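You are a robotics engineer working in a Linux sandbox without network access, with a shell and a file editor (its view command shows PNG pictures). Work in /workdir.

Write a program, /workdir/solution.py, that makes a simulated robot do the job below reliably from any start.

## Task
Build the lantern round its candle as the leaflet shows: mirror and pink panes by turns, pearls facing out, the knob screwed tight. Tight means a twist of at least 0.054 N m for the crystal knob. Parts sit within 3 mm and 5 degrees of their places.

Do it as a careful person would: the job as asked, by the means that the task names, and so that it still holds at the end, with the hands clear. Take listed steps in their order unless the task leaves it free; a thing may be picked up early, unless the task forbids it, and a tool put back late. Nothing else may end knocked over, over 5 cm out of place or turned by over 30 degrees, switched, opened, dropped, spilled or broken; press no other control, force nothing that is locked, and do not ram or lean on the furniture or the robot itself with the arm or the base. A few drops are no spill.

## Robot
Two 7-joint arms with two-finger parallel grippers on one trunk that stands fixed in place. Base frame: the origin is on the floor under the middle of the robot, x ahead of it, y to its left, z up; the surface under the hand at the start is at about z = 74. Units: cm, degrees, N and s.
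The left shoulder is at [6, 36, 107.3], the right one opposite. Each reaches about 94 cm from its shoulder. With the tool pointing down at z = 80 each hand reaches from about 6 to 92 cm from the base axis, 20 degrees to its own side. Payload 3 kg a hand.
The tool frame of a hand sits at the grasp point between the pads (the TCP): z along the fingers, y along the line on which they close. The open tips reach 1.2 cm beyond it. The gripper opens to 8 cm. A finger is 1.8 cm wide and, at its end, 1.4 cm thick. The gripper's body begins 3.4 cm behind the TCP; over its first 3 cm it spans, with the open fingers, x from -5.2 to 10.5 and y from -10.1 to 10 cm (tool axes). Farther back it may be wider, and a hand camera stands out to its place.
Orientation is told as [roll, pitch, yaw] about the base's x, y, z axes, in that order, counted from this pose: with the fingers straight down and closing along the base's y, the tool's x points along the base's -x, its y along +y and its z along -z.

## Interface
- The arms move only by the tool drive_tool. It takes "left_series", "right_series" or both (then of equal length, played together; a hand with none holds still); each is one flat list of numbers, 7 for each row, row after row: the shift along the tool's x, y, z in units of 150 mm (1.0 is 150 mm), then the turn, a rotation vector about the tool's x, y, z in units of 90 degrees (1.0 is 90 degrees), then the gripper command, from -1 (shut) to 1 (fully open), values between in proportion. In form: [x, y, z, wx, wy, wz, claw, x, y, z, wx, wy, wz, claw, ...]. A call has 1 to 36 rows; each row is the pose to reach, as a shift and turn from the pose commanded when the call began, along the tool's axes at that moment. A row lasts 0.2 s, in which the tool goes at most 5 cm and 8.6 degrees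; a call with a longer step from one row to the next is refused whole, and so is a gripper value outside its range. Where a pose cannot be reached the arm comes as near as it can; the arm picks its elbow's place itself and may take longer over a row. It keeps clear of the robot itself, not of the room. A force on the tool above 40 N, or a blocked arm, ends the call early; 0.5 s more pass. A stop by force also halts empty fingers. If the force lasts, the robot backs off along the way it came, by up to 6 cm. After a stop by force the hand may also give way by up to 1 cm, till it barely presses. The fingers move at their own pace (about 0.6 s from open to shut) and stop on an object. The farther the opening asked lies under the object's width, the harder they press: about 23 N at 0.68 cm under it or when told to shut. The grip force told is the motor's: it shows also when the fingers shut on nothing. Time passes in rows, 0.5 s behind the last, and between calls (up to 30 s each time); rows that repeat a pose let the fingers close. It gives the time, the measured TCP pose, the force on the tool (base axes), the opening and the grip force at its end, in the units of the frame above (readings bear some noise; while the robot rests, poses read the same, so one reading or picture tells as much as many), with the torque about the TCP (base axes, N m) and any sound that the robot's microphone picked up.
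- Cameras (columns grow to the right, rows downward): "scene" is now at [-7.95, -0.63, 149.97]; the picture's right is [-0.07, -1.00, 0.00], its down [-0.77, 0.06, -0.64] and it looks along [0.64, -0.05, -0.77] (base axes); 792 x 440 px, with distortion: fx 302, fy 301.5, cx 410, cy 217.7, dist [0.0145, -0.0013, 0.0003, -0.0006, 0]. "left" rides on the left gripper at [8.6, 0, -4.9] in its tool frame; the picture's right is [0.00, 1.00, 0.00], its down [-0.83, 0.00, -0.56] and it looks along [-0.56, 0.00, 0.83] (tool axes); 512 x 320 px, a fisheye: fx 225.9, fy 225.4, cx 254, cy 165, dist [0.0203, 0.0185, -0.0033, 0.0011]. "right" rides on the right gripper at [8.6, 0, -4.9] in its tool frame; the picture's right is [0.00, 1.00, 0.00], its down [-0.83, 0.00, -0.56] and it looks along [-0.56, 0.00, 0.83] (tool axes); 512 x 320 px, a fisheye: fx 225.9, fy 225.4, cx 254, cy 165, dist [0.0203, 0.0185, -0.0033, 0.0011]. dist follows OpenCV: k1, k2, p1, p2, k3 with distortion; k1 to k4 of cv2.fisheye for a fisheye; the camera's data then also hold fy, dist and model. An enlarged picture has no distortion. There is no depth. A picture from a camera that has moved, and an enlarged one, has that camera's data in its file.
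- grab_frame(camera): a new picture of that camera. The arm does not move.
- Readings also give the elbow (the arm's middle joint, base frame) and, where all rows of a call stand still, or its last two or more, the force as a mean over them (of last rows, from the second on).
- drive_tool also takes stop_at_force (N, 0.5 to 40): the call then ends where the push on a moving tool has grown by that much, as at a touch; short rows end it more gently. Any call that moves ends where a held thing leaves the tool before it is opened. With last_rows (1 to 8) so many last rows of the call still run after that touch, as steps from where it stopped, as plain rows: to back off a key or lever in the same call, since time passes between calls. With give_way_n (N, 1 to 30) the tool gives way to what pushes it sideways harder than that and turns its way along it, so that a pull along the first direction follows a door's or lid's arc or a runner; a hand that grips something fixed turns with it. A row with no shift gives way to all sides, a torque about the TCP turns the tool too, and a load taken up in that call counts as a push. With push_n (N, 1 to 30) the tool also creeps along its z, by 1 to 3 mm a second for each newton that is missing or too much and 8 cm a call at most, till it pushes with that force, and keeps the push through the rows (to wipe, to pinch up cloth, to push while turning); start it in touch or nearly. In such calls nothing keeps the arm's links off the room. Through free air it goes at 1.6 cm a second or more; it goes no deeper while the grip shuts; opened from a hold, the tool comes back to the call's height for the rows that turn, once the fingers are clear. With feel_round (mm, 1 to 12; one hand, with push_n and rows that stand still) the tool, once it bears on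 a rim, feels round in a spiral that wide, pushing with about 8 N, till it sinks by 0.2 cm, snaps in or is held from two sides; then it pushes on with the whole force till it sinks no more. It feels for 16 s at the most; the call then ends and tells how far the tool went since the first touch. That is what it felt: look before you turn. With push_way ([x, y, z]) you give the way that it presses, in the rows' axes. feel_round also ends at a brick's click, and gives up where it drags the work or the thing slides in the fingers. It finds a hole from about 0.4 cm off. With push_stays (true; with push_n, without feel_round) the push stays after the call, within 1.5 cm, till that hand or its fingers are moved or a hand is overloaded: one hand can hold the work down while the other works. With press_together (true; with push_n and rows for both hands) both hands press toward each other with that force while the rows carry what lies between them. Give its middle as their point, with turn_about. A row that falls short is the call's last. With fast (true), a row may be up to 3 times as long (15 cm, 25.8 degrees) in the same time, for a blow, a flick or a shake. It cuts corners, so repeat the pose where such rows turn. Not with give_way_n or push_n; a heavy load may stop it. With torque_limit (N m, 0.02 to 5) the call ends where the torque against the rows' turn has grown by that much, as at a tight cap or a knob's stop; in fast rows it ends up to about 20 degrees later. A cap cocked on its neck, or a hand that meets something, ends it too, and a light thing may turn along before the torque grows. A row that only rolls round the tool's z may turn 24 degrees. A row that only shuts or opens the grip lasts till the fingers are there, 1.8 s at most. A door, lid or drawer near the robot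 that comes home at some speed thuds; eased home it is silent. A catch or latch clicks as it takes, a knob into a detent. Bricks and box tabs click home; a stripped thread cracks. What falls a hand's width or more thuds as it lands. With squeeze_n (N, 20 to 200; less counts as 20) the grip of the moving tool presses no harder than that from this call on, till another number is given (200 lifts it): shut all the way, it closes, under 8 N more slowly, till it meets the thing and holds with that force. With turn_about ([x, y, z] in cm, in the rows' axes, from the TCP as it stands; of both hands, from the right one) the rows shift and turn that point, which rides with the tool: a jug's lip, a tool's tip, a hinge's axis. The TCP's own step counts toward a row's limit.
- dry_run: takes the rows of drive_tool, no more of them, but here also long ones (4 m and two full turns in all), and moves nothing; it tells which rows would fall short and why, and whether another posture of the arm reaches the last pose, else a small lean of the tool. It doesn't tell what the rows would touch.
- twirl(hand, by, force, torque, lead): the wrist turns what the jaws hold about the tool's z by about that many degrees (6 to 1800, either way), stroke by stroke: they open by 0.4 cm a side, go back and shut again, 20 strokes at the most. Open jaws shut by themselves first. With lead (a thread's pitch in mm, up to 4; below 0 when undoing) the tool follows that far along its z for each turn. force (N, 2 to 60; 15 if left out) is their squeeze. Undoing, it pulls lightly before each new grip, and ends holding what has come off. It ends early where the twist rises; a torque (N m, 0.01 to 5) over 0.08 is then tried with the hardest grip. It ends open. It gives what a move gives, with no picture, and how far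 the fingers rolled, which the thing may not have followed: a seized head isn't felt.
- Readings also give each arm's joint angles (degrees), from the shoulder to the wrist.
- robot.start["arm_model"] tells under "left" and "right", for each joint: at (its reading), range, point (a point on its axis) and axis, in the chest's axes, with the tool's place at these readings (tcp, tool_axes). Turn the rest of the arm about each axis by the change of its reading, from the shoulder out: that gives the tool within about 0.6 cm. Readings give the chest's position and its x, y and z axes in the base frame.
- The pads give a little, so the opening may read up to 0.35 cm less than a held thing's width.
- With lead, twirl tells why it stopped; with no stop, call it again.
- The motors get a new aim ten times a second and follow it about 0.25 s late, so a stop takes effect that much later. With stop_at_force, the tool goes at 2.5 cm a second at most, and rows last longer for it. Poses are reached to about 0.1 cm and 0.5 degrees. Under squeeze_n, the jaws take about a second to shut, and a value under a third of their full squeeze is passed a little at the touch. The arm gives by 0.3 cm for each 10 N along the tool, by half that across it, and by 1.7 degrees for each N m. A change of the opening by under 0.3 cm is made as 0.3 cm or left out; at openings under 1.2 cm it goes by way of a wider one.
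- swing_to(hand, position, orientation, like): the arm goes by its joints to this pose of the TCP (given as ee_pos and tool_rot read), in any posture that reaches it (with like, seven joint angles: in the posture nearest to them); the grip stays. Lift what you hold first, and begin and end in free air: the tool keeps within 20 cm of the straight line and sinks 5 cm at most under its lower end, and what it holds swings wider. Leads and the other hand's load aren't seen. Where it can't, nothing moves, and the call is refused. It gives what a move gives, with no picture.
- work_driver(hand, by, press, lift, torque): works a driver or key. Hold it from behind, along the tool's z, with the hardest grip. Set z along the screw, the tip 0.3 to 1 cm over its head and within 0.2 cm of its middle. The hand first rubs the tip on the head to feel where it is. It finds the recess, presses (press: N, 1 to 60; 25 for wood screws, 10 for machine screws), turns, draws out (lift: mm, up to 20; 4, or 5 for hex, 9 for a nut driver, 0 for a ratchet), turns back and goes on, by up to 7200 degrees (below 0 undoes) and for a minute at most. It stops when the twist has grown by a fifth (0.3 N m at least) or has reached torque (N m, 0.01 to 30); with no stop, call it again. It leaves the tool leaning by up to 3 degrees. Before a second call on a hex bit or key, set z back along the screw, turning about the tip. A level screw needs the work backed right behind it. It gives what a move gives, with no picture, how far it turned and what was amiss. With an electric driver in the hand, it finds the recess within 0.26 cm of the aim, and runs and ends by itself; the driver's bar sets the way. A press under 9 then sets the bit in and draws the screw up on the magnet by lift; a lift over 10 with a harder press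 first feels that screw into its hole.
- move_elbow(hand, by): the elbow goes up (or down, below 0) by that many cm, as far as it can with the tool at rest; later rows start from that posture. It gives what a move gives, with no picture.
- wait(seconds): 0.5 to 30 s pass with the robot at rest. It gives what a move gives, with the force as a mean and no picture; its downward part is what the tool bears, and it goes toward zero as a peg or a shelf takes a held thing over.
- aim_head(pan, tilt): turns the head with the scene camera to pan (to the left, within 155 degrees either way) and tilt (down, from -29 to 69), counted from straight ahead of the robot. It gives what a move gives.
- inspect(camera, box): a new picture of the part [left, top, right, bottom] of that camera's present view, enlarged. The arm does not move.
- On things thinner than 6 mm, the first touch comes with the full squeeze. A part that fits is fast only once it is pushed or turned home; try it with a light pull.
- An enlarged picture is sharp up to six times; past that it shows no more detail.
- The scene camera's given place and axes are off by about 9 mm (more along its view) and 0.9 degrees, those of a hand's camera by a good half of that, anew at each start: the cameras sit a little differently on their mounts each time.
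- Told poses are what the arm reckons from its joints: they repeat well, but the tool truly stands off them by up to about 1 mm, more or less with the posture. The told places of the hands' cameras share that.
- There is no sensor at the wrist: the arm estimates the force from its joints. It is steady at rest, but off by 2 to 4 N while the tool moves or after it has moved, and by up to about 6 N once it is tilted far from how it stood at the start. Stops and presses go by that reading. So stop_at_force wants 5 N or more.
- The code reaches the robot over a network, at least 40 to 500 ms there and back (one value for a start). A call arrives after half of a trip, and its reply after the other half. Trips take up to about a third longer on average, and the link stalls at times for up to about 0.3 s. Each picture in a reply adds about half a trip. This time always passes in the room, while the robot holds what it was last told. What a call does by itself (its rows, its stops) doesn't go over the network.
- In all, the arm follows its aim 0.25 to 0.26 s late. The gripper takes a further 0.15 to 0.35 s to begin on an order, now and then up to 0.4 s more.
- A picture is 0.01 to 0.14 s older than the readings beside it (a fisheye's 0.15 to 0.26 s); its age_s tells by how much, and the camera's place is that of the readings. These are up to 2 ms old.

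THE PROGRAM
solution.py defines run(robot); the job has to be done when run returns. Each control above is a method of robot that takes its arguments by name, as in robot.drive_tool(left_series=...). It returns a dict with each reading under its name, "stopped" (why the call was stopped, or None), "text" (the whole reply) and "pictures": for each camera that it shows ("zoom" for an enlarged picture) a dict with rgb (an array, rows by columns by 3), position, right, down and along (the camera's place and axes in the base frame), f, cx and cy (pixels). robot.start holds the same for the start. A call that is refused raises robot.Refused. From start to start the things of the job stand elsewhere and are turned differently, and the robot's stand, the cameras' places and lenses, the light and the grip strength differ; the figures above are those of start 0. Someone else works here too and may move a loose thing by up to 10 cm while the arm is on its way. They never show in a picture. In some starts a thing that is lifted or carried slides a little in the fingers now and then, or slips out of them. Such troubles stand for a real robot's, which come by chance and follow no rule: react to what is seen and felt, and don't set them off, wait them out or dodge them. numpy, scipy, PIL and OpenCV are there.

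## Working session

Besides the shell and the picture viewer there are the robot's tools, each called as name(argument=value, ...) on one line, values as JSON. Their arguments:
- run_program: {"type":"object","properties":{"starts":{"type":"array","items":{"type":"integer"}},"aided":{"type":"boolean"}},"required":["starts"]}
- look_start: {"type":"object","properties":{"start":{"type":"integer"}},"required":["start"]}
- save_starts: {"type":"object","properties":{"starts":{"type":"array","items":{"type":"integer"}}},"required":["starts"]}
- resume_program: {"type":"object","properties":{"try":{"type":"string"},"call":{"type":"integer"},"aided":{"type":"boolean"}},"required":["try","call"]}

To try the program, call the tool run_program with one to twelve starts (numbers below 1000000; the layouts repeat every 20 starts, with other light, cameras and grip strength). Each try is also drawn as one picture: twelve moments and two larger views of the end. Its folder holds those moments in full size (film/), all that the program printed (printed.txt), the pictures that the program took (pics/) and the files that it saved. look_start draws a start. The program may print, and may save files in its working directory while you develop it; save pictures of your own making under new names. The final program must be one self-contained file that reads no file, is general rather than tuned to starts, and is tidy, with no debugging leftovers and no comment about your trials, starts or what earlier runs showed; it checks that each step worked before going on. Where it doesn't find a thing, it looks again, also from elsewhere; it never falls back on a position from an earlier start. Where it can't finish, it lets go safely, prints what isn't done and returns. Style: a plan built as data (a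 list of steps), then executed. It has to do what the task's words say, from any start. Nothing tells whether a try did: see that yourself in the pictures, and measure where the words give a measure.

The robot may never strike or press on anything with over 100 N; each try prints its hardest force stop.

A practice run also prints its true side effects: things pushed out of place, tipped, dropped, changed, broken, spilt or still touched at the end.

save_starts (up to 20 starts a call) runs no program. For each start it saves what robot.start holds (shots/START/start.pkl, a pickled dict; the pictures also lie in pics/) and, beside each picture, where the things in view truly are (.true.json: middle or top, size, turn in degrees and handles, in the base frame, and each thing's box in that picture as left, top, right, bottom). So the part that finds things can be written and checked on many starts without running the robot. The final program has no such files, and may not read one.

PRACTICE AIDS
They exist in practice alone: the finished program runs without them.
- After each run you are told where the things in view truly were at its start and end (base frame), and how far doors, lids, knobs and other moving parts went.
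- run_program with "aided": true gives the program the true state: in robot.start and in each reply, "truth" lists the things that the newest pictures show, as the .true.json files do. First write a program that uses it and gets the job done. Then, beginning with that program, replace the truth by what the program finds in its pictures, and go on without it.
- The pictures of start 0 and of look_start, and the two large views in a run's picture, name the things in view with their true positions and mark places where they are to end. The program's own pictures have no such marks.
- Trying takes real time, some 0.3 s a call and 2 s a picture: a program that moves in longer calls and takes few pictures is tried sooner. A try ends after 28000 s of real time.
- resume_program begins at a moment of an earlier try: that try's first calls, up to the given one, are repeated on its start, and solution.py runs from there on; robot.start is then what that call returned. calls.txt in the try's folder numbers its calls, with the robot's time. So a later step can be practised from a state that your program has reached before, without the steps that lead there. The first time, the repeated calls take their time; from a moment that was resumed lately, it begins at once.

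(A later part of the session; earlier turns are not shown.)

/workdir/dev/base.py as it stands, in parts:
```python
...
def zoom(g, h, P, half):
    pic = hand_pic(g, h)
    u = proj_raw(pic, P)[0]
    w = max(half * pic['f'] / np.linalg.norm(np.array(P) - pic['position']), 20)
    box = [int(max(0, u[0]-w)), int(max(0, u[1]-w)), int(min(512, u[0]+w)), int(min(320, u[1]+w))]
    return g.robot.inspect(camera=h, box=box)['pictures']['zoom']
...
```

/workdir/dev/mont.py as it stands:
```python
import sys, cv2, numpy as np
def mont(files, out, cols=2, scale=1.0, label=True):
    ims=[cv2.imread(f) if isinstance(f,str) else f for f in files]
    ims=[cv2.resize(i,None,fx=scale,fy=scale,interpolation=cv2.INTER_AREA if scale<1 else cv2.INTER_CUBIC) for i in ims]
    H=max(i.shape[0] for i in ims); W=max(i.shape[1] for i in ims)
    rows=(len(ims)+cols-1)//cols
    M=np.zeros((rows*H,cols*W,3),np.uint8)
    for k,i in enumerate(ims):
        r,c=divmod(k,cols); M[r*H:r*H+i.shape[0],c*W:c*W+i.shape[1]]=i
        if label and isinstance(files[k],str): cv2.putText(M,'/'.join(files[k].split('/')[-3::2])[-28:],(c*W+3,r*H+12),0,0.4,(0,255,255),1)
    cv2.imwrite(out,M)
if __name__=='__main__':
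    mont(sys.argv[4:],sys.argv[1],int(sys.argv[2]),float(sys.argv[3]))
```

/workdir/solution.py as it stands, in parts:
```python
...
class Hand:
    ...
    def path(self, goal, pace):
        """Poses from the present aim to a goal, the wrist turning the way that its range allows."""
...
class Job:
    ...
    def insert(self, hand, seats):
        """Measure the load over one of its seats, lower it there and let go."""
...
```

View /workdir/m.png

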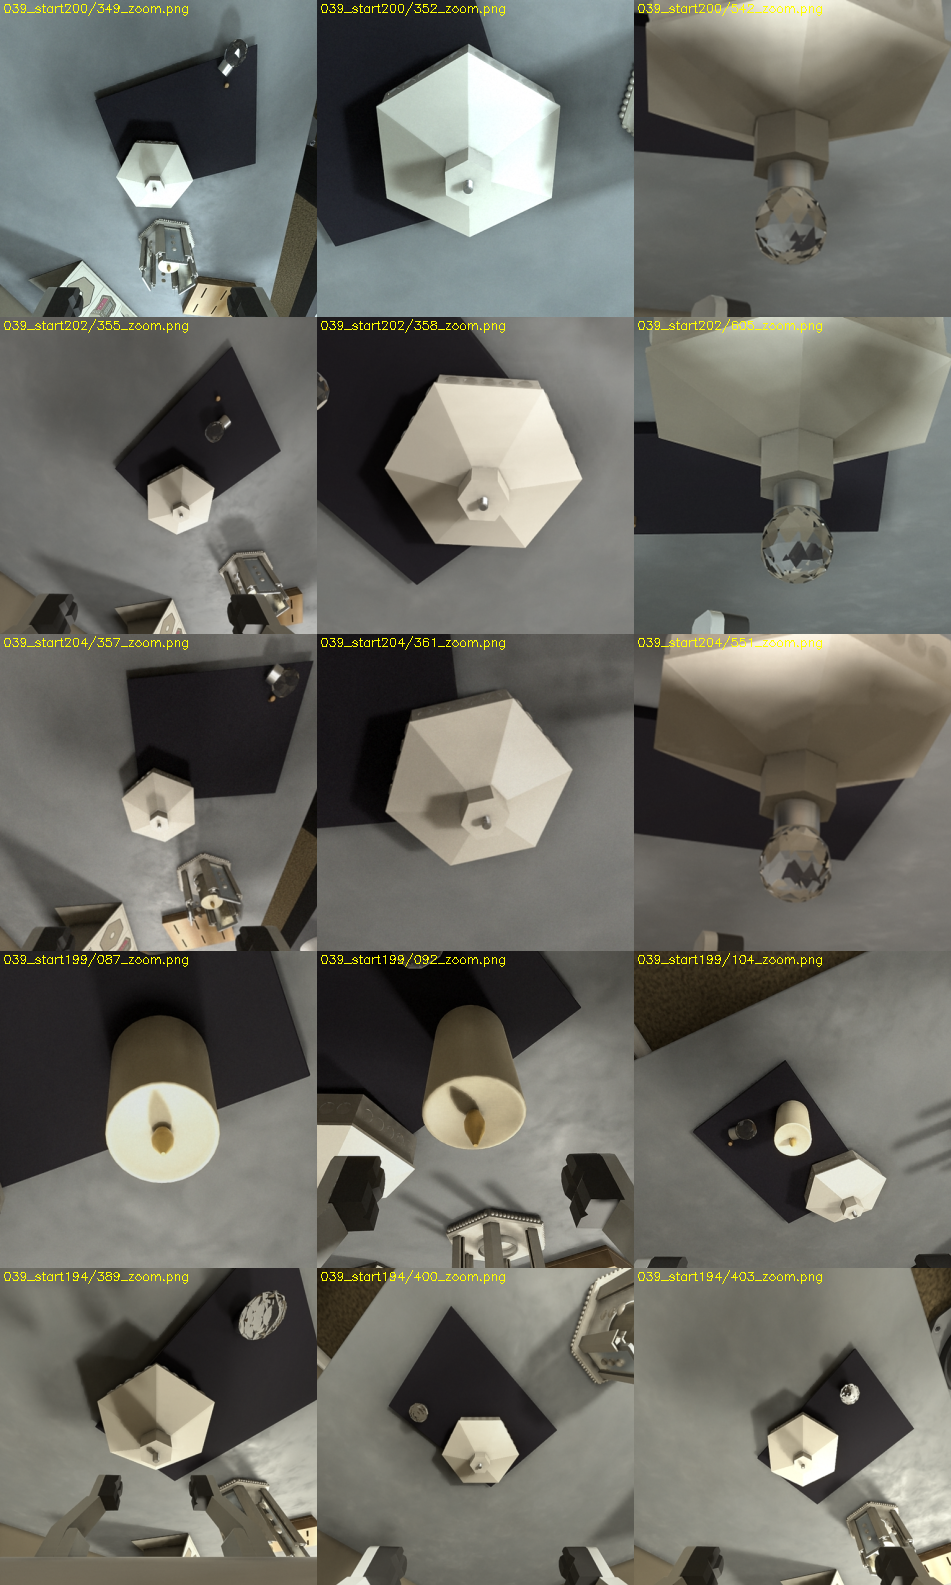

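```bash
cd /workdir && python3 - <<'EOF'
import glob,sys
sys.path.insert(0,'dev')
from mont import mont
files=[]
for s in (200,202,204):
    z=sorted(glob.glob(f'runs/039_start{s}/pics/*zoom.png')); files+=[z[75],z[77],z[25]]
mont(files,'m.png',3,0.7)
EOF
cmp solution.py old/solution_039.py && echo FINAL_IN_PLACE
```

```text
FINAL_IN_PLACE
```

View /workdir/m.png

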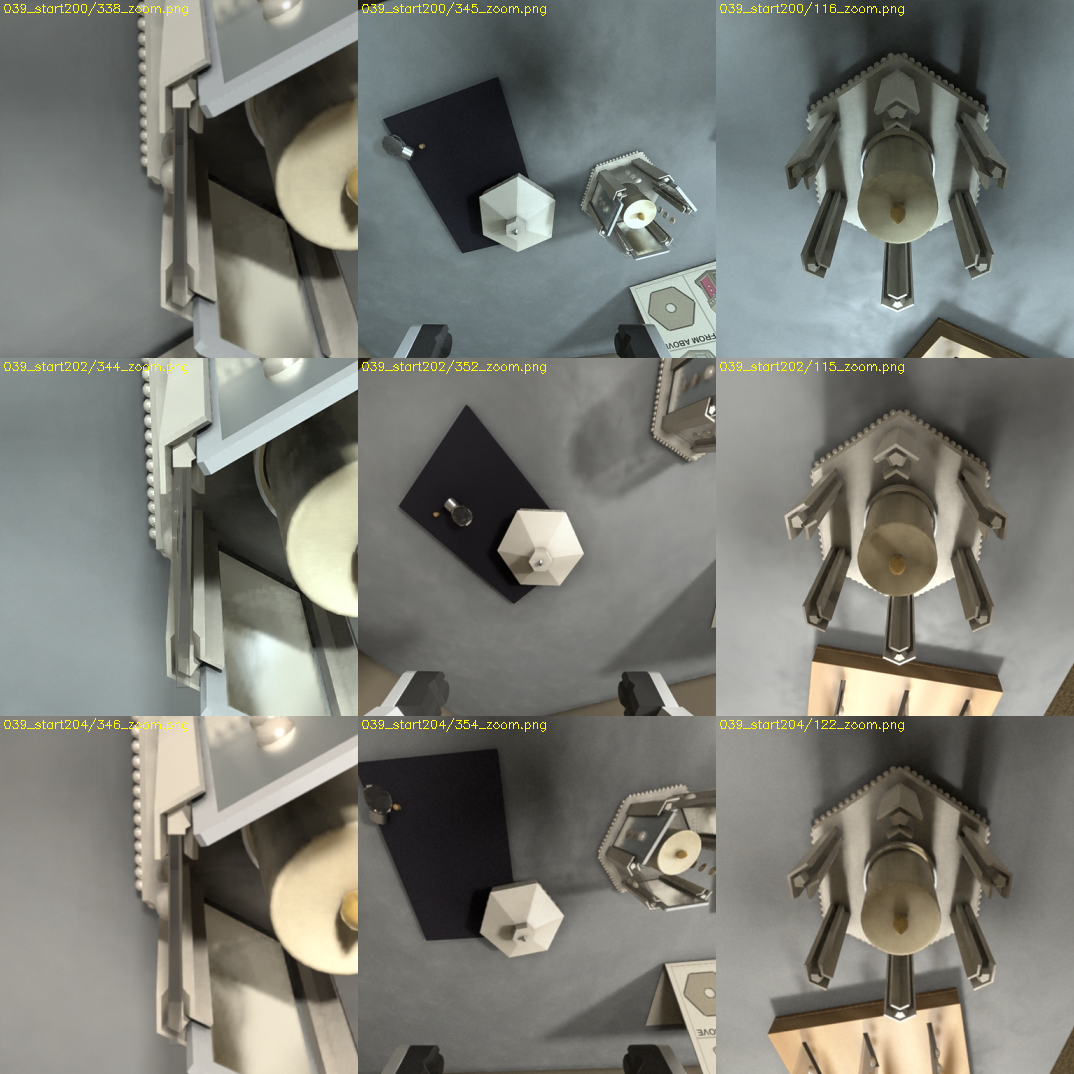

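```bash
cd /workdir && cmp solution.py old/solution_039.py && echo identical && python -c "import ast;ast.parse(open('solution.py').read());print('parses')" && wc -l solution.py && grep -nE "open\(|truth|pickle|imwrite|np\.load" solution.py | head
```

```text
identical
parses
1744 solution.py
```

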